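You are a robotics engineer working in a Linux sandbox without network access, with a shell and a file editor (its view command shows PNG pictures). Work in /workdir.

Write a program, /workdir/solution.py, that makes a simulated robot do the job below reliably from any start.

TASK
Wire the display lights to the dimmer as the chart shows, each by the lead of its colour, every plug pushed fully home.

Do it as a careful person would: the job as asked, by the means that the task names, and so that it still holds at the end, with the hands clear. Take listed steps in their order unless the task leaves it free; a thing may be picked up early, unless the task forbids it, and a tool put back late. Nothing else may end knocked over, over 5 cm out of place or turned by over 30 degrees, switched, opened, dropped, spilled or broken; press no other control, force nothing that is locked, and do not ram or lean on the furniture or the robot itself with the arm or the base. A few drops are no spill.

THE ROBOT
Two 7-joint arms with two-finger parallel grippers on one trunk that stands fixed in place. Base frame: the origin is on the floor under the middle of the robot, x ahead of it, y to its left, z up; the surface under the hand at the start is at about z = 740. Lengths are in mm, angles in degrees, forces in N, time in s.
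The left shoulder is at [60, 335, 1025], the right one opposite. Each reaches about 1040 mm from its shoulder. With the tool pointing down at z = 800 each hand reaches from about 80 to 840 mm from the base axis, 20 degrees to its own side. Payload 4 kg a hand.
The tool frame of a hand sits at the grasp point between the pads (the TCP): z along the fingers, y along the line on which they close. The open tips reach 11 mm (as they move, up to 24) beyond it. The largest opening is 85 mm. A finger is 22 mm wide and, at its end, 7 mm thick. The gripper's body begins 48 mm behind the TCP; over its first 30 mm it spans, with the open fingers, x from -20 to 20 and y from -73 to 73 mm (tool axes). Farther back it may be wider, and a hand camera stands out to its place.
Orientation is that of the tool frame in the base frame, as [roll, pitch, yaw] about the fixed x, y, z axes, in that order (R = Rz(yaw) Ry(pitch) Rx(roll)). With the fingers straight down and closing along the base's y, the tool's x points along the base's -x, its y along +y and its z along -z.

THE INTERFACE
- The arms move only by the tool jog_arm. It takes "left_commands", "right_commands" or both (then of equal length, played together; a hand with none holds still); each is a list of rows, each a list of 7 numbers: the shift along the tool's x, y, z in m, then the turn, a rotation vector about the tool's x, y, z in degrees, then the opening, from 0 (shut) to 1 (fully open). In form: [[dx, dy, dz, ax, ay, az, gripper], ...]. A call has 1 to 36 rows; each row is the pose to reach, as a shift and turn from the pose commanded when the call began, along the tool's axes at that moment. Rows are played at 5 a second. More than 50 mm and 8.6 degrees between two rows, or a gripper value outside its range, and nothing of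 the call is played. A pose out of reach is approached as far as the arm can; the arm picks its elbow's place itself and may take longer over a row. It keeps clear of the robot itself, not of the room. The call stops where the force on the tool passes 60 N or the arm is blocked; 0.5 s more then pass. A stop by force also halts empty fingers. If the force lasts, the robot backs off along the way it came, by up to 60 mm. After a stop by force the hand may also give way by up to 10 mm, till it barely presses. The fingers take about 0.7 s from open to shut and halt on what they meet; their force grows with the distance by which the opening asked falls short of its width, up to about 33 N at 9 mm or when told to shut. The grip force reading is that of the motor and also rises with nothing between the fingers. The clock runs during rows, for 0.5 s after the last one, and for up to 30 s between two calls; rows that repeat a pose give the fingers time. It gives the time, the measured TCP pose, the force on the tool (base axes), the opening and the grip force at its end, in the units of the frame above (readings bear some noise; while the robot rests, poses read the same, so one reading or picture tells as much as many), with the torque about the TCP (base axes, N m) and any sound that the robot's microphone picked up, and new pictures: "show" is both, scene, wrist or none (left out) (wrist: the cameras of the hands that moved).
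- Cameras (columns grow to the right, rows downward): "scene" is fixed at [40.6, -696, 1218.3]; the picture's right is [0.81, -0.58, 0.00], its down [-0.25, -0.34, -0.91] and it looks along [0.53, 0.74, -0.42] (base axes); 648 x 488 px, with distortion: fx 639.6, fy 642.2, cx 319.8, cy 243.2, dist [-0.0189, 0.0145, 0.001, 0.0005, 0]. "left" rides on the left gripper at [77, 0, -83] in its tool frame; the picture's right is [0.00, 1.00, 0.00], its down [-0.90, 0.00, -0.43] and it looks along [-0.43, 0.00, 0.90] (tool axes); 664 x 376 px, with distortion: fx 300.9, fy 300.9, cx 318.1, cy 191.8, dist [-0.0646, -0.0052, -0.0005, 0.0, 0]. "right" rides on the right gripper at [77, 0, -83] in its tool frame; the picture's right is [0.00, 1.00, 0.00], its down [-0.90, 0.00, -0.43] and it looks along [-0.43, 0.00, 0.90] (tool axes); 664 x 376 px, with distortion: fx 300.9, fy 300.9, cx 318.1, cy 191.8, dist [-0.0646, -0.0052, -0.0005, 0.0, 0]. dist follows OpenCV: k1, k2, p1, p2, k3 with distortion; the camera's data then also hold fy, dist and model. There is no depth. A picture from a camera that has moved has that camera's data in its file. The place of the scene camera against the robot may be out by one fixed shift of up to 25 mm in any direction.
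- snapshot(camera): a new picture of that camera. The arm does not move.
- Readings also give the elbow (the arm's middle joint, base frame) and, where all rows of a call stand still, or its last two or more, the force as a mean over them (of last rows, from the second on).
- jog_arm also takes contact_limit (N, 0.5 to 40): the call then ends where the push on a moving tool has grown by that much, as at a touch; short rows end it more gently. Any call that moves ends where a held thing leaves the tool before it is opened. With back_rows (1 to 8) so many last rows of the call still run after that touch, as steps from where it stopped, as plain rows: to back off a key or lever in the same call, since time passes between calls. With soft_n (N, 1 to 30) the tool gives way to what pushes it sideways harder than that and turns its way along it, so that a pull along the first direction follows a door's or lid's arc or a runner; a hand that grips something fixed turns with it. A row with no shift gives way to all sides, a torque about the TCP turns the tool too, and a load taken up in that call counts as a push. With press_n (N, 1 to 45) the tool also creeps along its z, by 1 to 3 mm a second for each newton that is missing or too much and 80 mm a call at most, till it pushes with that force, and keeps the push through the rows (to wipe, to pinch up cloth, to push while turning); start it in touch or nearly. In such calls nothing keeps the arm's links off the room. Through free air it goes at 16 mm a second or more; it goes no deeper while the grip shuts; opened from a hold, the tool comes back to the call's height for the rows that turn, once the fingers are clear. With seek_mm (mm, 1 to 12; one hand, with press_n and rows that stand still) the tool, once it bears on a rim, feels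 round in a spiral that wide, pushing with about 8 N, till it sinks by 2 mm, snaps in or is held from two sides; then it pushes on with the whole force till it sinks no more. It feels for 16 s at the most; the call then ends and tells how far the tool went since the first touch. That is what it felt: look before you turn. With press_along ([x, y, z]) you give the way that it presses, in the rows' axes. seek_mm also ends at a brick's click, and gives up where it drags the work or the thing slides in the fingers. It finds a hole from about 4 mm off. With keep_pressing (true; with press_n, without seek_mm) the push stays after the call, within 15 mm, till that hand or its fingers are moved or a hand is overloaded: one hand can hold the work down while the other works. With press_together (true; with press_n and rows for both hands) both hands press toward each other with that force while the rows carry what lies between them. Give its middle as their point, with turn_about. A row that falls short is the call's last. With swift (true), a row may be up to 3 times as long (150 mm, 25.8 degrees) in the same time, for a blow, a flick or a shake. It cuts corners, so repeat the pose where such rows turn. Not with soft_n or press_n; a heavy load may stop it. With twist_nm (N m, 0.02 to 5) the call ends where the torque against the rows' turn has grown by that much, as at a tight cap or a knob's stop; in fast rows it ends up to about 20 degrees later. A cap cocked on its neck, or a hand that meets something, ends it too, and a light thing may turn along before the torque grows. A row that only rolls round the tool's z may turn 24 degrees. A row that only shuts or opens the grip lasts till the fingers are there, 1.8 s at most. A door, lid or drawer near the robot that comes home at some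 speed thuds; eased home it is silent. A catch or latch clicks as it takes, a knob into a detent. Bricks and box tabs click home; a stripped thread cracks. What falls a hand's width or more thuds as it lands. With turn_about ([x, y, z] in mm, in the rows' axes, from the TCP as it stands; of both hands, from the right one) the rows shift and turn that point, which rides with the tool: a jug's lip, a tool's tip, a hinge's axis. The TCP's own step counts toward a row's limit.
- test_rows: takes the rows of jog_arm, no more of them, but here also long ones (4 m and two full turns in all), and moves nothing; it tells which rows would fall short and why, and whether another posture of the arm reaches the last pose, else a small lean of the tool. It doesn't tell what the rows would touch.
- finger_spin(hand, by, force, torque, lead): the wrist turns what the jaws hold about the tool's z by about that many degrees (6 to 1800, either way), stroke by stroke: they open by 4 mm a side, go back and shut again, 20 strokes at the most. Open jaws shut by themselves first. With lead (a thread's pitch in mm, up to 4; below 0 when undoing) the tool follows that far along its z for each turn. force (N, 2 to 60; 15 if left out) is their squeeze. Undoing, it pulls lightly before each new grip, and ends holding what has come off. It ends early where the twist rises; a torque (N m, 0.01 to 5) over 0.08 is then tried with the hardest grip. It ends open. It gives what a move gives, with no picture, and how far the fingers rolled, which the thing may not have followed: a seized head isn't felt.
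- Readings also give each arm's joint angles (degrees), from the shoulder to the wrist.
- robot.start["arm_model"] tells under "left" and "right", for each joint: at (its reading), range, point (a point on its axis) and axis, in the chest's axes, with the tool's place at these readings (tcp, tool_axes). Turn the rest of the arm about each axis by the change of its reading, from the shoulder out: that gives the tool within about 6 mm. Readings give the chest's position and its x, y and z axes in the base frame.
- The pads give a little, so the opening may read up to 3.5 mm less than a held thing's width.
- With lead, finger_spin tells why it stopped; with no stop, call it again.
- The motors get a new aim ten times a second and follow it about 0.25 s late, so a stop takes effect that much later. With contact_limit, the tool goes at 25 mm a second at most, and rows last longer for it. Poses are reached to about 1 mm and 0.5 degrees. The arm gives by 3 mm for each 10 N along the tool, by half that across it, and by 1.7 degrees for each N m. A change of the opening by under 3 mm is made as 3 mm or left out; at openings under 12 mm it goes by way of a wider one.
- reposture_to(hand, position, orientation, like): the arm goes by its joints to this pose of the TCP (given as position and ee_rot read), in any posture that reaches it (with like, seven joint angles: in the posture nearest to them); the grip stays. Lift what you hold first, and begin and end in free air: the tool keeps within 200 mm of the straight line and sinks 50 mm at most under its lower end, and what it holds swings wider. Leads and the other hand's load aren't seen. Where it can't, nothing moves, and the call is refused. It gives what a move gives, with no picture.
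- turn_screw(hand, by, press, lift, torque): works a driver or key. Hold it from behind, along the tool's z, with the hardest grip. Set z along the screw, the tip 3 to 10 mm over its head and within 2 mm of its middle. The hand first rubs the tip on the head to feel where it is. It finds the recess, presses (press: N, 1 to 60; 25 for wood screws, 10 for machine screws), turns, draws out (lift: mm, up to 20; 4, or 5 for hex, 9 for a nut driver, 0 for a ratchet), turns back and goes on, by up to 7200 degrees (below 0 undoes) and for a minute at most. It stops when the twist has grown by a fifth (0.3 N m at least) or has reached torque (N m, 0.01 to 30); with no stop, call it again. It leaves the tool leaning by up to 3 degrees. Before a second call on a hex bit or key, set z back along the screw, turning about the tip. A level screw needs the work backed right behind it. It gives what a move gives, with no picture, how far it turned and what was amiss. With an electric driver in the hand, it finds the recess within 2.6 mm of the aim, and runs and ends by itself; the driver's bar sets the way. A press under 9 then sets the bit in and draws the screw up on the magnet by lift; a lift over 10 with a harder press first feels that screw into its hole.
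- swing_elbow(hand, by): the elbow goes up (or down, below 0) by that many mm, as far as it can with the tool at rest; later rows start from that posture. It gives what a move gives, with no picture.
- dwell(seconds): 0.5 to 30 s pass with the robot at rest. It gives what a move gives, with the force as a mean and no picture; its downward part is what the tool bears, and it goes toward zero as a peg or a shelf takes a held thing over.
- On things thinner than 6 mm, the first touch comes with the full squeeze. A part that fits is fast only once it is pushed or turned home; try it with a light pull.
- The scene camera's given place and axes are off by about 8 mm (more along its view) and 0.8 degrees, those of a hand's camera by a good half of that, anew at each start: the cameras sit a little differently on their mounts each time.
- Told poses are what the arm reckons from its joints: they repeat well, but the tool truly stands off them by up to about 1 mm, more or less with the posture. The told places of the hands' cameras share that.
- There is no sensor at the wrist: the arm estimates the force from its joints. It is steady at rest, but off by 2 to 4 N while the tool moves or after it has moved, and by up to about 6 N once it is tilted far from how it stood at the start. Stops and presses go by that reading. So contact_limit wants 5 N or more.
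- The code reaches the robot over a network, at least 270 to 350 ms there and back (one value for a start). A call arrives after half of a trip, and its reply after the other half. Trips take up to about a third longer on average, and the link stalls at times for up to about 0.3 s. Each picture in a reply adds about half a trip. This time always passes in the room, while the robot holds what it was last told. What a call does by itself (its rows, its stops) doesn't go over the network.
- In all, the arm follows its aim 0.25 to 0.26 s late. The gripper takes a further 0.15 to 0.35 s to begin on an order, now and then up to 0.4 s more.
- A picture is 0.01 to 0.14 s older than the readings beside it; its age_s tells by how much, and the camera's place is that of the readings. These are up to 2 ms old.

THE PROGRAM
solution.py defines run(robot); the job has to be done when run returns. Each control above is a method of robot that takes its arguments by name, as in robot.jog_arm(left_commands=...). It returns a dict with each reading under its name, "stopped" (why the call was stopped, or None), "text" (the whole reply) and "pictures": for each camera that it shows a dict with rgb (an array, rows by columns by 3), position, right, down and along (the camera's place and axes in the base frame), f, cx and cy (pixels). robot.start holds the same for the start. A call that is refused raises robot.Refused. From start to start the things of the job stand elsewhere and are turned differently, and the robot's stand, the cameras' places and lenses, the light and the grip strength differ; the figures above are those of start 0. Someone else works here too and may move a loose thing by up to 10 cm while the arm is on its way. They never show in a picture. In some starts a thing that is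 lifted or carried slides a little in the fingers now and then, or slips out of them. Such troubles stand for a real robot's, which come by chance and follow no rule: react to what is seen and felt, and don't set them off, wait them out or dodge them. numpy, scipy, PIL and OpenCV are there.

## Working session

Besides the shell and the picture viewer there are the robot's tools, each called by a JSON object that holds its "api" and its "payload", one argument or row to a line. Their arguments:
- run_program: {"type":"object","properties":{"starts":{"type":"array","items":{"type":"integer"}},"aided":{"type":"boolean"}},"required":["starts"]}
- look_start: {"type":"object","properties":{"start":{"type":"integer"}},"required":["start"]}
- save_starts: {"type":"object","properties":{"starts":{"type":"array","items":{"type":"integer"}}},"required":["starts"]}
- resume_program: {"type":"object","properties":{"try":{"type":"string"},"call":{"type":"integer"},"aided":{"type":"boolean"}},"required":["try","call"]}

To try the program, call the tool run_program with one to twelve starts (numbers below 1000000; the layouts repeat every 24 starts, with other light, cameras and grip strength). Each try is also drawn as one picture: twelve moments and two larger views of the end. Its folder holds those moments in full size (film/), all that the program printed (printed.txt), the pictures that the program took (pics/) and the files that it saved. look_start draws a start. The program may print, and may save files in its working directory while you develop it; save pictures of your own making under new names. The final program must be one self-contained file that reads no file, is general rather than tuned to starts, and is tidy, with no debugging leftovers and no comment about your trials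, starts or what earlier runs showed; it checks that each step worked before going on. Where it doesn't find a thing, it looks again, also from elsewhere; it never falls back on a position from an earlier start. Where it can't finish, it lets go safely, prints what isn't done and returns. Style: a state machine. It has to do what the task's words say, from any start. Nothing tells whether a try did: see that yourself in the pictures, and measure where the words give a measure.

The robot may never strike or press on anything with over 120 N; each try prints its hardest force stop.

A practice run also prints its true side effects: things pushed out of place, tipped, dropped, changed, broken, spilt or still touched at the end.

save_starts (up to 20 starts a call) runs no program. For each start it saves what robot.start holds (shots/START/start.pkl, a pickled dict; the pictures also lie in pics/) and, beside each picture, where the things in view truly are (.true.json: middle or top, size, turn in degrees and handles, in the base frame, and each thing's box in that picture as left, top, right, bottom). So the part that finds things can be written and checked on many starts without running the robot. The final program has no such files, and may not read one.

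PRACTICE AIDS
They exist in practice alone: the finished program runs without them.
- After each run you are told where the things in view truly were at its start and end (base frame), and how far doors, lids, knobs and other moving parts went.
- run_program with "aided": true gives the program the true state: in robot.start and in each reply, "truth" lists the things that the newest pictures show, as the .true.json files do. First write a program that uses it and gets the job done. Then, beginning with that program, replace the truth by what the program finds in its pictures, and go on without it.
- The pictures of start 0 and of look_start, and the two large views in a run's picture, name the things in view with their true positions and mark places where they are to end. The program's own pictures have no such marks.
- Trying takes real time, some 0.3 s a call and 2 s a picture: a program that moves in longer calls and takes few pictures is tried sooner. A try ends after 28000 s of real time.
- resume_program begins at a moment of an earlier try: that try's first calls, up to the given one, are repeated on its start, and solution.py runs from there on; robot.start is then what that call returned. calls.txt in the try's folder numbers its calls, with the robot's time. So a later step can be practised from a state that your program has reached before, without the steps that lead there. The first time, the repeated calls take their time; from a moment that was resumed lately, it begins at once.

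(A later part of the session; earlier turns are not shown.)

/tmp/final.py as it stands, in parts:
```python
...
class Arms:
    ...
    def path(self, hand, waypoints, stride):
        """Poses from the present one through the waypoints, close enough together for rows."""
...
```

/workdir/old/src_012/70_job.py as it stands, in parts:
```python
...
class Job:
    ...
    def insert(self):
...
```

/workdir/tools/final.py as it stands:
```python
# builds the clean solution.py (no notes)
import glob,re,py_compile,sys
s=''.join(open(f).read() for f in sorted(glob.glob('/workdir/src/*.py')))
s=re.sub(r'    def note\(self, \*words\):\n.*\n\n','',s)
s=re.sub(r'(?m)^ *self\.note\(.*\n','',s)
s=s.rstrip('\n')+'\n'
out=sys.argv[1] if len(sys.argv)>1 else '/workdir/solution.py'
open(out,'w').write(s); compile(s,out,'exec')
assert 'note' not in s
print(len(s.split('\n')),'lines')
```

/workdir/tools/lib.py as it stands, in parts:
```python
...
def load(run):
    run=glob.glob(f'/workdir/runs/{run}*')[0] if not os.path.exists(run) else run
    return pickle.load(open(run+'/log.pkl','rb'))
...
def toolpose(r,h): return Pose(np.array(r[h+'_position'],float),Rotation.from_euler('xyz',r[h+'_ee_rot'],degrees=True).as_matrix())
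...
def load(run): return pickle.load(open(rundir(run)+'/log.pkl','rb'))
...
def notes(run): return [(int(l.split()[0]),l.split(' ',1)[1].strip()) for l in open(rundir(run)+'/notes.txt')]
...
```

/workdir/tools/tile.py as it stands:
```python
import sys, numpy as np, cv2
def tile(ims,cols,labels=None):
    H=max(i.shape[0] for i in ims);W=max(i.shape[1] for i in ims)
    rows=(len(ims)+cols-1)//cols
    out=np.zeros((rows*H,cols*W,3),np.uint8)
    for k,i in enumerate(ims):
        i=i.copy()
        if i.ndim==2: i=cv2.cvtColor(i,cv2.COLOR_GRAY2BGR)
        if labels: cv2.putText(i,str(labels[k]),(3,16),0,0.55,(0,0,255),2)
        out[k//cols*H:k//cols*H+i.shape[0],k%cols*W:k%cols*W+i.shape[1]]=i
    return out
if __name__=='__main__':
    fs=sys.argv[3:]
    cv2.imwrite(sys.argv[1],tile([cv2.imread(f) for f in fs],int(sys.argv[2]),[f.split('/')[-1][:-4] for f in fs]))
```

{"api": "run_program", "payload": {
  "starts": [254,255,257,258,259,260,261,262,266,267,269,270],
  "aided": true
}}

```text
start 254: the program ran to its end; ended at 743 s after 214 calls; force stops 0; side effects: none; picture: runs/041_start254/film.png
truly, at the start (base frame, mm): red lead middle [507.0, 126.0, 743.0]; red plug middle [508.0, -18.0, 746.0], turned -169.0 degrees; red plug middle [559.0, -9.0, 746.0], turned -169.0 degrees; blue lead middle [586.0, -217.0, 743.0]; blue plug middle [525.0, -85.0, 746.0], turned 12.0 degrees; blue plug middle [575.0, -75.0, 746.0], turned 12.0 degrees; yellow lead middle [585.0, 200.0, 743.0]; yellow plug middle [567.0, 57.0, 746.0], turned -177.0 degrees; yellow plug middle [619.0, 60.0, 746.0], turned -177.0 degrees; black lead middle [499.0, -404.0, 743.0]; black plug middle [503.0, -259.0, 746.0], turned -12.0 degrees; black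 plug middle [554.0, -270.0, 746.0], turned -12.0 degrees
truly, at the end (base frame, mm): red lead middle [571.0, -121.0, 752.0]; red plug middle [696.0, -230.0, 770.0], turned -90.0 degrees; red plug middle [696.0, 9.0, 770.0], turned -89.0 degrees; blue lead middle [596.0, 83.0, 751.0]; blue plug middle [696.0, 269.0, 770.0], turned -90.0 degrees; blue plug middle [696.0, -31.0, 770.0], turned -89.0 degrees; yellow lead middle [587.0, -194.0, 752.0]; yellow plug middle [696.0, -370.0, 770.0], turned -91.0 degrees; yellow plug middle [696.0, -70.0, 770.0], turned -90.0 degrees; black lead middle [572.0, -11.0, 752.0]; black plug middle [696.0, 130.0, 770.0], turned -90.0 degrees; black plug middle [696.0, -110.0, 770.0], turned -90.0 degrees
mode 0 0 {'measure_sockets': 1, 'read_chart': 1, 'survey': 11, 'inspect': 2, 'reseat': 1}

start 255: the program ran to its end; ended at 839 s after 258 calls; force stops 0; side effects: none; picture: runs/041_start255/film.png
truly, at the start (base frame, mm): red lead middle [522.0, 351.0, 743.0]; red plug middle [499.0, 208.0, 746.0], turned -179.0 degrees; red plug middle [551.0, 210.0, 746.0], turned -179.0 degrees; blue lead middle [489.0, -66.0, 744.0]; blue plug middle [414.0, 55.0, 746.0], turned 22.0 degrees; blue plug middle [462.0, 74.0, 746.0], turned 22.0 degrees; yellow lead middle [587.0, 211.0, 773.0]; yellow plug middle [520.0, 97.0, 746.0], turned 161.0 degrees; yellow plug middle [569.0, 79.0, 746.0], turned 161.0 degrees; black lead middle [498.0, -193.0, 743.0]; black plug middle [456.0, -54.0, 746.0], turned 6.0 degrees; black plug middle [508.0, -49.0, 746.0], turned 6.0 degrees
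truly, at the end (base frame, mm): red lead middle [497.0, 13.0, 759.0]; red plug middle [596.0, 110.0, 770.0], turned -90.0 degrees; red plug middle [596.0, -130.0, 769.0], turned -91.0 degrees; blue lead middle [496.0, 172.0, 766.0]; blue plug middle [595.0, 368.0, 770.0], turned -85.0 degrees; blue plug middle [595.0, 69.0, 770.0], turned -88.0 degrees; yellow lead middle [547.0, -80.0, 763.0]; yellow plug middle [596.0, -270.0, 770.0], turned 90.0 degrees; yellow plug middle [596.0, 30.0, 769.0], turned -90.0 degrees; black lead middle [501.0, 102.0, 761.0]; black plug middle [596.0, -10.0, 770.0], turned -91.0 degrees; black plug middle [596.0, 229.0, 770.0], turned -89.0 degrees
mode 1 0 {'measure_sockets': 1, 'read_chart': 1, 'survey': 13, 'lay_down': 3, 'give_up_grasp': 1, 'comb': 1, 'inspect': 1}

start 257: the program ran to its end; ended at 813 s after 246 calls; force stops 0; side effects: none; picture: runs/041_start257/film.png
truly, at the start (base frame, mm): red lead middle [452.0, 90.0, 743.0]; red plug middle [440.0, -55.0, 746.0], turned -174.0 degrees; red plug middle [492.0, -49.0, 746.0], turned -174.0 degrees; blue lead middle [550.0, -200.0, 743.0]; blue plug middle [539.0, -56.0, 746.0], turned -6.0 degrees; blue plug middle [591.0, -61.0, 746.0], turned -6.0 degrees; yellow lead middle [605.0, 238.0, 743.0]; yellow plug middle [569.0, 97.0, 746.0], turned 176.0 degrees; yellow plug middle [621.0, 94.0, 746.0], turned 176.0 degrees; black lead middle [405.0, -349.0, 742.0]; black plug middle [450.0, -211.0, 746.0], turned -28.0 degrees; black plug middle [496.0, -236.0, 746.0], turned -28.0 degrees
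truly, at the end (base frame, mm): red lead middle [538.0, -84.0, 754.0]; red plug middle [646.0, -230.0, 770.0], turned -91.0 degrees; red plug middle [646.0, 10.0, 770.0], turned -89.0 degrees; blue lead middle [536.0, 93.0, 750.0]; blue plug middle [646.0, 269.0, 769.0], turned -89.0 degrees; blue plug middle [646.0, -30.0, 770.0], turned -90.0 degrees; yellow lead middle [558.0, -180.0, 753.0]; yellow plug middle [646.0, -70.0, 770.0], turned -90.0 degrees; yellow plug middle [646.0, -370.0, 770.0], turned -90.0 degrees; black lead middle [518.0, -2.0, 751.0]; black plug middle [646.0, 130.0, 770.0], turned -90.0 degrees; black plug middle [646.0, -110.0, 770.0], turned -90.0 degrees
mode 0 0 {'measure_sockets': 1, 'read_chart': 2, 'survey': 14, 'lay_down': 1, 'inspect': 3, 'reseat': 2}

start 258: the program ran to its end; ended at 794 s after 234 calls; force stops 0; side effects: none; picture: runs/041_start258/film.png
truly, at the start (base frame, mm): red lead middle [565.0, 230.0, 744.0]; red plug middle [488.0, 118.0, 748.0], turned 167.0 degrees; red plug middle [547.0, 75.0, 746.0], turned 163.0 degrees; blue lead middle [650.0, -311.0, 743.0]; blue plug middle [618.0, -173.0, 746.0], turned 7.0 degrees; blue plug middle [666.0, -166.0, 746.0], turned 3.0 degrees; yellow lead middle [521.0, 148.0, 743.0]; yellow plug middle [551.0, 7.0, 746.0], turned -159.0 degrees; yellow plug middle [599.0, 28.0, 746.0], turned -163.0 degrees; black lead middle [619.0, -200.0, 743.0]; black plug middle [574.0, -63.0, 746.0], turned 7.0 degrees; black plug middle [625.0, -55.0, 746.0], turned 7.0 degrees
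truly, at the end (base frame, mm): red lead middle [606.0, 3.0, 756.0]; red plug middle [696.0, -180.0, 770.0], turned -91.0 degrees; red plug middle [696.0, 60.0, 770.0], turned -91.0 degrees; blue lead middle [606.0, 142.0, 762.0]; blue plug middle [696.0, 319.0, 770.0], turned -88.0 degrees; blue plug middle [696.0, 19.0, 770.0], turned -89.0 degrees; yellow lead middle [578.0, -160.0, 749.0]; yellow plug middle [696.0, -320.0, 770.0], turned -90.0 degrees; yellow plug middle [696.0, -20.0, 770.0], turned -90.0 degrees; black lead middle [596.0, 99.0, 772.0]; black plug middle [696.0, 180.0, 770.0], turned 138.0 degrees; black plug middle [696.0, -60.0, 770.0], turned -92.0 degrees
mode 0 0 {'measure_sockets': 1, 'read_chart': 2, 'survey': 11, 'lay_down': 2, 'comb': 1, 'inspect': 1}

start 259: the program ran to its end; ended at 1206 s after 352 calls; force stops 0; side effects: none; picture: runs/041_start259/film.png
truly, at the start (base frame, mm): red lead middle [409.0, 227.0, 743.0]; red plug middle [466.0, 96.0, 746.0], turned -144.0 degrees; red plug middle [494.0, 112.0, 746.0], turned -161.0 degrees; blue lead middle [622.0, -271.0, 743.0]; blue plug middle [571.0, -143.0, 746.0], turned 23.0 degrees; blue plug middle [619.0, -123.0, 746.0], turned 23.0 degrees; yellow lead middle [456.0, 69.0, 743.0]; yellow plug middle [474.0, -70.0, 746.0], turned -157.0 degrees; yellow plug middle [527.0, -61.0, 746.0], turned -163.0 degrees; black lead middle [382.0, -316.0, 741.0]; black plug middle [419.0, -176.0, 746.0], turned -25.0 degrees; black plug middle [466.0, -198.0, 746.0], turned -25.0 degrees
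truly, at the end (base frame, mm): red lead middle [533.0, -131.0, 753.0]; red plug middle [646.0, -280.0, 770.0], turned -90.0 degrees; red plug middle [646.0, -40.0, 770.0], turned -90.0 degrees; blue lead middle [567.0, 23.0, 767.0]; blue plug middle [645.0, 218.0, 770.0], turned -86.0 degrees; blue plug middle [646.0, -80.0, 769.0], turned -90.0 degrees; yellow lead middle [575.0, -208.0, 766.0]; yellow plug middle [646.0, -420.0, 770.0], turned -91.0 degrees; yellow plug middle [645.0, -119.0, 770.0], turned -93.0 degrees; black lead middle [541.0, -71.0, 766.0]; black plug middle [646.0, 79.0, 770.0], turned -87.0 degrees; black plug middle [646.0, -160.0, 770.0], turned -90.0 degrees
mode 0 0 {'measure_sockets': 1, 'read_chart': 1, 'survey': 19, 'lay_down': 6, 'give_up_grasp': 1, 'haul': 1, 'withdraw': 1, 'inspect': 2, 'reseat': 1}

start 260: the program ran to its end; ended at 810 s after 239 calls; force stops 0; side effects: none; picture: runs/041_start260/film.png
truly, at the start (base frame, mm): red lead middle [353.0, 14.0, 742.0]; red plug middle [400.0, -123.0, 746.0], turned -151.0 degrees; red plug middle [445.0, -98.0, 746.0], turned -151.0 degrees; blue lead middle [524.0, -351.0, 743.0]; blue plug middle [524.0, -205.0, 746.0], turned -2.0 degrees; blue plug middle [573.0, -217.0, 746.0], turned -9.0 degrees; yellow lead middle [507.0, 83.0, 743.0]; yellow plug middle [491.0, -61.0, 746.0], turned -176.0 degrees; yellow plug middle [542.0, -57.0, 746.0], turned -176.0 degrees; black lead middle [478.0, -407.0, 743.0]; black plug middle [393.0, -287.0, 746.0], turned 26.0 degrees; black plug middle [440.0, -271.0, 746.0], turned 23.0 degrees
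truly, at the end (base frame, mm): red lead middle [484.0, -153.0, 753.0]; red plug middle [596.0, -40.0, 770.0], turned -90.0 degrees; red plug middle [596.0, -280.0, 770.0], turned -91.0 degrees; blue lead middle [493.0, 67.0, 764.0]; blue plug middle [596.0, -80.0, 770.0], turned -91.0 degrees; blue plug middle [596.0, 219.0, 770.0], turned -89.0 degrees; yellow lead middle [477.0, -267.0, 752.0]; yellow plug middle [596.0, -420.0, 770.0], turned -91.0 degrees; yellow plug middle [596.0, -121.0, 770.0], turned -90.0 degrees; black lead middle [473.0, -66.0, 753.0]; black plug middle [596.0, 80.0, 770.0], turned -90.0 degrees; black plug middle [596.0, -160.0, 770.0], turned -89.0 degrees
mode 2 0 {'measure_sockets': 1, 'read_chart': 1, 'survey': 12, 'lay_down': 2, 'give_up_grasp': 1, 'inspect': 1}

start 261: the program ran to its end; ended at 943 s after 288 calls; force stops 0; side effects: none; picture: runs/041_start261/film.png
truly, at the start (base frame, mm): red lead middle [563.0, 134.0, 743.0]; red plug middle [465.0, 28.0, 746.0], turned 148.0 degrees; red plug middle [509.0, 0.0, 746.0], turned 148.0 degrees; blue lead middle [579.0, -211.0, 743.0]; blue plug middle [564.0, -64.0, 746.0], turned -17.0 degrees; blue plug middle [613.0, -79.0, 746.0], turned -17.0 degrees; yellow lead middle [723.0, 96.0, 779.0]; yellow plug middle [632.0, 13.0, 746.0], turned 147.0 degrees; yellow plug middle [676.0, -15.0, 746.0], turned 147.0 degrees; black lead middle [433.0, -372.0, 740.0]; black plug middle [499.0, -243.0, 746.0], turned -37.0 degrees; black plug middle [540.0, -274.0, 746.0], turned -37.0 degrees
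truly, at the end (base frame, mm): red lead middle [575.0, -127.0, 752.0]; red plug middle [696.0, -280.0, 770.0], turned -90.0 degrees; red plug middle [696.0, -40.0, 770.0], turned -90.0 degrees; blue lead middle [579.0, 61.0, 750.0]; blue plug middle [696.0, 219.0, 770.0], turned -89.0 degrees; blue plug middle [696.0, -80.0, 769.0], turned -90.0 degrees; yellow lead middle [615.0, -267.0, 766.0]; yellow plug middle [696.0, -420.0, 770.0], turned -90.0 degrees; yellow plug middle [696.0, -120.0, 770.0], turned -90.0 degrees; black lead middle [572.0, -61.0, 752.0]; black plug middle [696.0, 80.0, 770.0], turned -89.0 degrees; black plug middle [696.0, -160.0, 770.0], turned -90.0 degrees
mode 2 0 {'measure_sockets': 1, 'read_chart': 1, 'survey': 15, 'lay_down': 2, 'give_up_grasp': 2, 'comb': 2, 'hand_over': 1, 'inspect': 2, 'reseat': 1}

start 262: the program ran to its end; ended at 957 s after 291 calls; force stops 0; side effects: none; picture: runs/041_start262/film.png
truly, at the start (base frame, mm): red lead middle [453.0, 277.0, 743.0]; red plug middle [412.0, 138.0, 746.0], turned 174.0 degrees; red plug middle [464.0, 133.0, 746.0], turned 174.0 degrees; blue lead middle [499.0, -287.0, 743.0]; blue plug middle [526.0, -145.0, 746.0], turned -21.0 degrees; blue plug middle [574.0, -163.0, 746.0], turned -21.0 degrees; yellow lead middle [576.0, 184.0, 743.0]; yellow plug middle [536.0, 61.0, 746.0], turned 150.0 degrees; yellow plug middle [581.0, 36.0, 746.0], turned 150.0 degrees; black lead middle [375.0, -166.0, 743.0]; black plug middle [366.0, -22.0, 746.0], turned -7.0 degrees; black plug middle [418.0, -28.0, 746.0], turned -7.0 degrees
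truly, at the end (base frame, mm): red lead middle [494.0, -121.0, 762.0]; red plug middle [596.0, -230.0, 770.0], turned 89.0 degrees; red plug middle [596.0, 9.0, 770.0], turned -89.0 degrees; blue lead middle [484.0, 110.0, 751.0]; blue plug middle [596.0, 269.0, 770.0], turned -90.0 degrees; blue plug middle [595.0, -31.0, 770.0], turned -87.0 degrees; yellow lead middle [512.0, -185.0, 754.0]; yellow plug middle [596.0, -70.0, 770.0], turned -92.0 degrees; yellow plug middle [596.0, -370.0, 770.0], turned -90.0 degrees; black lead middle [468.0, -2.0, 750.0]; black plug middle [596.0, 130.0, 770.0], turned -90.0 degrees; black plug middle [596.0, -110.0, 770.0], turned -90.0 degrees
mode 1 0 {'measure_sockets': 1, 'read_chart': 1, 'survey': 15, 'lay_down': 5, 'give_up_grasp': 1, 'comb': 1, 'inspect': 1}

start 266: the program ran to its end; ended at 904 s after 251 calls; force stops 0; side effects: none; picture: runs/041_start266/film.png
truly, at the start (base frame, mm): red lead middle [299.0, 303.0, 742.0]; red plug middle [324.0, 161.0, 746.0], turned -159.0 degrees; red plug middle [373.0, 179.0, 746.0], turned -159.0 degrees; blue lead middle [456.0, -70.0, 743.0]; blue plug middle [416.0, 69.0, 746.0], turned 6.0 degrees; blue plug middle [468.0, 74.0, 746.0], turned 6.0 degrees; yellow lead middle [526.0, 367.0, 743.0]; yellow plug middle [479.0, 231.0, 746.0], turned 171.0 degrees; yellow plug middle [530.0, 223.0, 746.0], turned 171.0 degrees; black lead middle [420.0, -226.0, 743.0]; black plug middle [348.0, -100.0, 746.0], turned 19.0 degrees; black plug middle [397.0, -83.0, 746.0], turned 19.0 degrees; wiring chart middle [790.0, 167.0, 873.0], turned -87.0 degrees
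truly, at the end (base frame, mm): red lead middle [448.0, 3.0, 762.0]; red plug middle [546.0, -130.0, 770.0], turned -90.0 degrees; red plug middle [546.0, 110.0, 770.0], turned -89.0 degrees; blue lead middle [429.0, 206.0, 757.0]; blue plug middle [546.0, 370.0, 770.0], turned -89.0 degrees; blue plug middle [546.0, 70.0, 770.0], turned -91.0 degrees; yellow lead middle [489.0, -60.0, 770.0]; yellow plug middle [546.0, 29.0, 770.0], turned -89.0 degrees; yellow plug middle [546.0, -270.0, 770.0], turned -91.0 degrees; black lead middle [423.0, 128.0, 758.0]; black plug middle [546.0, -10.0, 770.0], turned -90.0 degrees; black plug middle [546.0, 230.0, 770.0], turned -90.0 degrees
mode 2 0 {'measure_sockets': 1, 'read_chart': 1, 'survey': 12, 'comb': 1, 'give_up_grasp': 1, 'haul': 1, 'lay_down': 1, 'inspect': 1}

start 267: the program ran to its end; ended at 981 s after 267 calls; force stops 0; side effects: none; picture: runs/041_start267/film.png
truly, at the start (base frame, mm): red lead middle [608.0, 409.0, 743.0]; red plug middle [552.0, 275.0, 746.0], turned 167.0 degrees; red plug middle [603.0, 264.0, 746.0], turned 167.0 degrees; blue lead middle [641.0, -24.0, 743.0]; blue plug middle [560.0, 89.0, 746.0], turned 34.0 degrees; blue plug middle [603.0, 119.0, 746.0], turned 34.0 degrees; yellow lead middle [663.0, 322.0, 743.0]; yellow plug middle [614.0, 187.0, 746.0], turned 169.0 degrees; yellow plug middle [665.0, 177.0, 746.0], turned 169.0 degrees; black lead middle [423.0, -77.0, 738.0]; black plug middle [490.0, 51.0, 746.0], turned -38.0 degrees; black plug middle [531.0, 19.0, 746.0], turned -38.0 degrees
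truly, at the end (base frame, mm): red lead middle [579.0, 41.0, 753.0]; red plug middle [696.0, -80.0, 770.0], turned -90.0 degrees; red plug middle [696.0, 159.0, 770.0], turned -89.0 degrees; blue lead middle [631.0, 298.0, 764.0]; blue plug middle [696.0, 120.0, 770.0], turned -91.0 degrees; blue plug middle [696.0, 420.0, 770.0], turned -90.0 degrees; yellow lead middle [598.0, -30.0, 751.0]; yellow plug middle [696.0, -220.0, 770.0], turned -91.0 degrees; yellow plug middle [696.0, 80.0, 770.0], turned -91.0 degrees; black lead middle [568.0, 156.0, 750.0]; black plug middle [696.0, 280.0, 770.0], turned -89.0 degrees; black plug middle [696.0, 40.0, 770.0], turned -90.0 degrees
mode 2 0 {'measure_sockets': 1, 'read_chart': 1, 'survey': 13, 'lay_down': 3, 'give_up_grasp': 1, 'inspect': 1}

start 269: the program ran to its end; ended at 844 s after 245 calls; force stops 1, the hardest at 60 N; side effects: none; picture: runs/041_start269/film.png
truly, at the start (base frame, mm): red lead middle [378.0, 291.0, 743.0]; red plug middle [365.0, 146.0, 746.0], turned -175.0 degrees; red plug middle [417.0, 151.0, 746.0], turned -175.0 degrees; blue lead middle [491.0, -174.0, 743.0]; blue plug middle [464.0, -31.0, 746.0], turned 1.0 degrees; blue plug middle [516.0, -33.0, 746.0], turned 1.0 degrees; yellow lead middle [523.0, 201.0, 743.0]; yellow plug middle [443.0, 81.0, 746.0], turned 157.0 degrees; yellow plug middle [491.0, 60.0, 746.0], turned 157.0 degrees; black lead middle [532.0, -259.0, 743.0]; black plug middle [501.0, -117.0, 746.0], turned 0.0 degrees; black plug middle [553.0, -117.0, 746.0], turned 2.0 degrees
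truly, at the end (base frame, mm): red lead middle [469.0, 0.0, 750.0]; red plug middle [596.0, -130.0, 770.0], turned -91.0 degrees; red plug middle [596.0, 110.0, 770.0], turned -90.0 degrees; blue lead middle [491.0, 187.0, 752.0]; blue plug middle [596.0, 369.0, 770.0], turned -90.0 degrees; blue plug middle [596.0, 70.0, 770.0], turned -90.0 degrees; yellow lead middle [493.0, -87.0, 750.0]; yellow plug middle [596.0, -270.0, 770.0], turned -90.0 degrees; yellow plug middle [596.0, 30.0, 770.0], turned -91.0 degrees; black lead middle [496.0, 99.0, 754.0]; black plug middle [596.0, 230.0, 770.0], turned -90.0 degrees; black plug middle [596.0, -10.0, 770.0], turned -90.0 degrees
mode 2 0 {'measure_sockets': 1, 'read_chart': 1, 'survey': 10, 'comb': 2, 'withdraw': 1, 'lay_down': 1, 'inspect': 1}

start 270: the program ran to its end; ended at 976 s after 289 calls; force stops 0; side effects: none; picture: runs/041_start270/film.png
truly, at the start (base frame, mm): red lead middle [601.0, 351.0, 743.0]; red plug middle [604.0, 206.0, 746.0], turned -168.0 degrees; red plug middle [655.0, 216.0, 746.0], turned -168.0 degrees; blue lead middle [658.0, -236.0, 743.0]; blue plug middle [595.0, -111.0, 746.0], turned 20.0 degrees; blue plug middle [643.0, -88.0, 746.0], turned 15.0 degrees; yellow lead middle [661.0, 235.0, 743.0]; yellow plug middle [614.0, 102.0, 746.0], turned 166.0 degrees; yellow plug middle [664.0, 90.0, 746.0], turned 166.0 degrees; black lead middle [590.0, -275.0, 743.0]; black plug middle [497.0, -163.0, 746.0], turned 31.0 degrees; black plug middle [543.0, -138.0, 746.0], turned 29.0 degrees
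truly, at the end (base frame, mm): red lead middle [609.0, 17.0, 762.0]; red plug middle [696.0, -129.0, 770.0], turned -93.0 degrees; red plug middle [696.0, 109.0, 770.0], turned -88.0 degrees; blue lead middle [608.0, 178.0, 754.0]; blue plug middle [696.0, 70.0, 770.0], turned -90.0 degrees; blue plug middle [696.0, 369.0, 770.0], turned -89.0 degrees; yellow lead middle [596.0, -73.0, 753.0]; yellow plug middle [695.0, -269.0, 770.0], turned -94.0 degrees; yellow plug middle [696.0, 30.0, 769.0], turned -90.0 degrees; black lead middle [569.0, 98.0, 750.0]; black plug middle [696.0, 230.0, 770.0], turned -90.0 degrees; black plug middle [696.0, -10.0, 770.0], turned -90.0 degrees
mode 2 0 {'measure_sockets': 1, 'read_chart': 1, 'survey': 16, 'lay_down': 4, 'give_up_grasp': 1, 'inspect': 2, 'reseat': 1}
```

```bash
cd /workdir
python - <<'E'
import sys; sys.path.insert(0,'/workdir/tools')
from lib import *
run='041_start269'; L=load(run); N=notes(run)
ks=[k for k,r in enumerate(L) if r.get('stopped') and 'contact_limit' not in r['_call'][1] or max(np.linalg.norm(r['left_force']),np.linalg.norm(r['right_force']))>45]
print(ks)
for k in ks[:2]:
    for kk in range(k-4,k+4):
        r=L[kk]; kw=r['_call'][1]; h='left' if 'left_commands' in kw else 'right'
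        print(kk,h[0],toolpose(r,h).p.round(),r[h+'_force'],r[h+'_gripper_width'],{a:b for a,b in kw.items() if 'commands' not in a and a!='press_along'},(r.get('stopped') or '')[:70],r.get('heard') or '')
        for j,t in N:
            if j==kk: print('     ',t[:130])
E
python tools/brief.py 041_start269 | cut -c1-260
```

```text
[147]
143 l [583. 370. 793.] [-2.4, -0.4, 0.1] 16.0 {'contact_limit': 28.0} stopped in row 12 (left hand): the force on the tool changed by as muc 
      pushed 28.0 gap 9.4 off [-9.4  0.  -0.4] [] stopped in row 12 (left hand): [-2.4, -0.4, 0.1]
      STATE search
144 l [575. 370. 794.] [0.6, -0.5, -0.1] 16.0 {}  
145 l [576. 370. 793.] [-0.1, -1.1, -0.2] 16.0 {}  
146 l [582. 370. 793.] [-0.9, -0.7, 0.0] 16.0 {'contact_limit': 6.0} stopped in row 6 (left hand): the force on the tool changed by as much 
147 l [595. 371. 799.] [-4.5, -2.1, 2.0] 16.0 {'press_n': 40.0, 'seek_mm': 5.0} stopped in row 4 (left hand): the force on the tool passed its limit a 
      sought gap -2.5 off [2.5 0.7 5. ] [] stopped in row 4 (left hand): the force on the tool passed its limit at 60 N (the readings ar
      STATE withdraw
148 l [566. 371. 798.] [-0.3, -0.1, 0.6] 16.0 {}  
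149 l [500. 371. 853.] [0.3, -0.4, 0.6] 16.0 {'contact_limit': 14.0}  
      STATE lay_down
      lay 16.0 None
      place [491. 369. 746.] 0
150 l [479. 370. 805.] [1.3, -0.9, -0.1] 16.0 {'contact_limit': 14.0}  
== 041_start269
95 l red 420,151,-83 s-4 I60 | l red 418,153,-84 s-44 C60 >s-44 p0 t1 C h0.0 | l red 418,153,-84 s-4 C60 >s-4 p0 t0 I h-0.5 w12.1 P gap-0.1 SNAP
129 l blu 453,77,68 s-4 I320 >s-4 p0 t86 I h0.8 w16.0 P gap9.4 off[-9.4 0. -0.4] S gap-2.5 off[2.5 0.7 5. ] lay [491 369] 0
176 l blu 501,312,24 s-4 I320 >s16 p0 t0 C h-0.2 | l blu 501,313,24 s-4 C320 TILT(z0.7 p-3 r-0 L0.0 I) >s-4 p0 t0 I h0.6 w16.0 P gap0.2 SNAP
```

```bash
cd /workdir && cat runs/0[2-4]*/notes.txt | grep -E "^[0-9]+ (pushed|sought)" | awk '{k=$2" "($2=="pushed"?$3:""); s=($0~/snap/)?"snap":"no"; f=($0~/passed its limit/)?" FORCESTOP":""; c[k" "s f]++} END{for(k in c) print k,c[k]}' | sort; grep -H -B3 -E "pushed 40.0.*snap" runs/0[34]*/notes.txt | grep -E "pushed" | cut -c6-110 | head -12; grep -h -E "sought" runs/0[34]*/notes.txt | cut -c1-60 | head -30
```

```text
pushed 28.0 no 205
pushed 28.0 snap 753
pushed 40.0 no 111
pushed 40.0 snap 23
sought  no 33
sought  no FORCESTOP 1
sought  snap 18
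030_start151/notes.txt-50 pushed 28.0 gap 4.2 off [-4.2 -0.2 -2.4] [] stopped in row 14 (left hand): [1.1
030_start151/notes.txt:51 pushed 40.0 gap -0.7 off [ 0.7 -0.3 -3. ] ['snap'] stopped in row 13 (left hand
030_start154/notes.txt-35 pushed 28.0 gap 5.0 off [-5.  -0.6  1.2] [] stopped in row 13 (left hand): [-1.
030_start154/notes.txt:36 pushed 40.0 gap -2.9 off [ 2.9 -0.7 -2.2] ['snap'] stopped in row 19 (left hand
031_start167/notes.txt-65 pushed 28.0 gap 2.8 off [-2.8 -0.2  0.8] [] stopped in row 13 (left hand): [3.1
031_start167/notes.txt:66 pushed 40.0 gap -0.2 off [ 0.2 -0.2  0.4] ['snap'] stopped in row 13 (left hand
032_start183/notes.txt-244 pushed 28.0 gap 1.6 off [-1.6 -0.4  0.2] [] stopped in row 15 (left hand): [-3
032_start183/notes.txt:245 pushed 40.0 gap -1.7 off [ 1.7 -0.2  0.4] ['snap'] stopped in row 22 (left han
033_start190/notes.txt-226 pushed 28.0 gap 3.0 off [-3.  -0.  -1.3] [] stopped in row 15 (right hand) [-1
033_start190/notes.txt:228 pushed 40.0 gap -1.6 off [ 1.6  0.1 -0.9] ['snap'] None [-5.2, 0.2, 6.7]
033_start191/notes.txt-137 pushed 28.0 gap 3.4 off [-3.4 -0.1 -0.8] [] stopped in row 14 (right hand) [0.
033_start191/notes.txt:138 pushed 40.0 gap -0.9 off [0.9 0.  0.9] ['snap'] stopped in row 19 (right hand)
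86 sought gap 0.0 off [-0.  -0.5  7.4] [] stopped in row 4 (
128 sought gap -4.6 off [ 4.6 -0.2 -0.6] ['snap'] stopped in
55 sought gap -3.3 off [3.3 1.4 3. ] ['snap'] stopped in row
91 sought gap -4.8 off [4.8 1.2 1.2] ['snap'] stopped in row
39 sought gap -7.4 off [7.4 0.3 8.3] [] stopped in row 4 (le
81 sought gap -8.9 off [  8.9   0.5 -10.7] [] stopped in row
39 sought gap 1.0 off [-1.   0.6  6.7] [] stopped in row 4 (
82 sought gap -3.3 off [ 3.3 -0.2 -0.4] ['snap'] stopped in 
182 sought gap 1.1 off [-1.1 -1.   8.5] [] stopped in row 4 
56 sought gap -3.3 off [3.3 0.9 0.7] ['snap'] stopped in row
40 sought gap 4.7 off [-4.7  0.2 -1.4] [] None [-7.8, -1.0, 
67 sought gap -3.1 off [ 3.1  0.1 -1. ] [] stopped in row 4 
260 sought gap -1.7 off [ 1.7  0.1 -4.4] ['snap'] stopped in
174 sought gap -2.0 off [2.  0.1 2.3] ['snap'] stopped in ro
39 sought gap -1.8 off [1.8 0.2 2.3] ['snap'] stopped in row
138 sought gap 7.4 off [-7.4 -0.1 -3.7] [] None [-2.4, 1.3, 
184 sought gap -8.4 off [8.4 0.3 4.1] ['snap'] stopped in ro
267 sought gap -2.3 off [ 2.3 -1.8 -0.4] ['snap'] stopped in
81 sought gap -3.5 off [3.5 0.  1.4] ['snap'] stopped in row
51 sought gap -3.7 off [3.7 1.9 2. ] ['snap'] stopped in row
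87 sought gap -8.9 off [ 8.9  1.7 -0.1] ['snap'] stopped in 
172 sought gap -6.6 off [ 6.6 -0.5  3.3] ['snap'] stopped in
193 sought gap -4.7 off [4.7 1.1 2.3] ['snap'] stopped in ro
91 sought gap -1.7 off [ 1.7 -1.4 -4.1] [] stopped in row 4 
289 sought gap 0.7 off [-0.7  0.9  6.3] [] stopped in row 4 
147 sought gap -2.5 off [2.5 0.7 5. ] [] stopped in row 4 (l
```

```bash
cd /workdir && python tools/final.py && awk 'length>120' solution.py | wc -l && cp solution.py old/solution_042.py && rm -rf old/src_042 && cp -r src old/src_042 && diff old/solution_037.py solution.py
```

```text
1908 lines
0
1288c1288,1289
<         return self.locate_row if all(self.assume(hand, Posture.INWARD) for hand in HANDS) else self.finish
---
>         self.bend_wrists()
>         return self.locate_row
1339,1340c1340
<         if not all(self.assume(hand, Posture.INWARD) for hand in HANDS):
<             return self.finish
---
>         self.bend_wrists()
1715c1715,1716
<         return [Pose(np.array([x, SIDE[hand] * y, z], float), tool_axes(SIDE[hand] * yaw)) for x, y, z, yaw in places]
---
>         return [Pose(np.array([x, SIDE[hand] * y, z + rise]), tool_axes(SIDE[hand] * yaw))
>                 for rise in (0.0, -20.0, 20.0) for x, y, z, yaw in places]
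1724a1726,1730
> 
>     def bend_wrists(self):
>         """Brings both arms into the posture that suits most work. An arm that finds no way there looks on as it is."""
>         for hand in HANDS:
>             self.assume(hand, Posture.INWARD)
```

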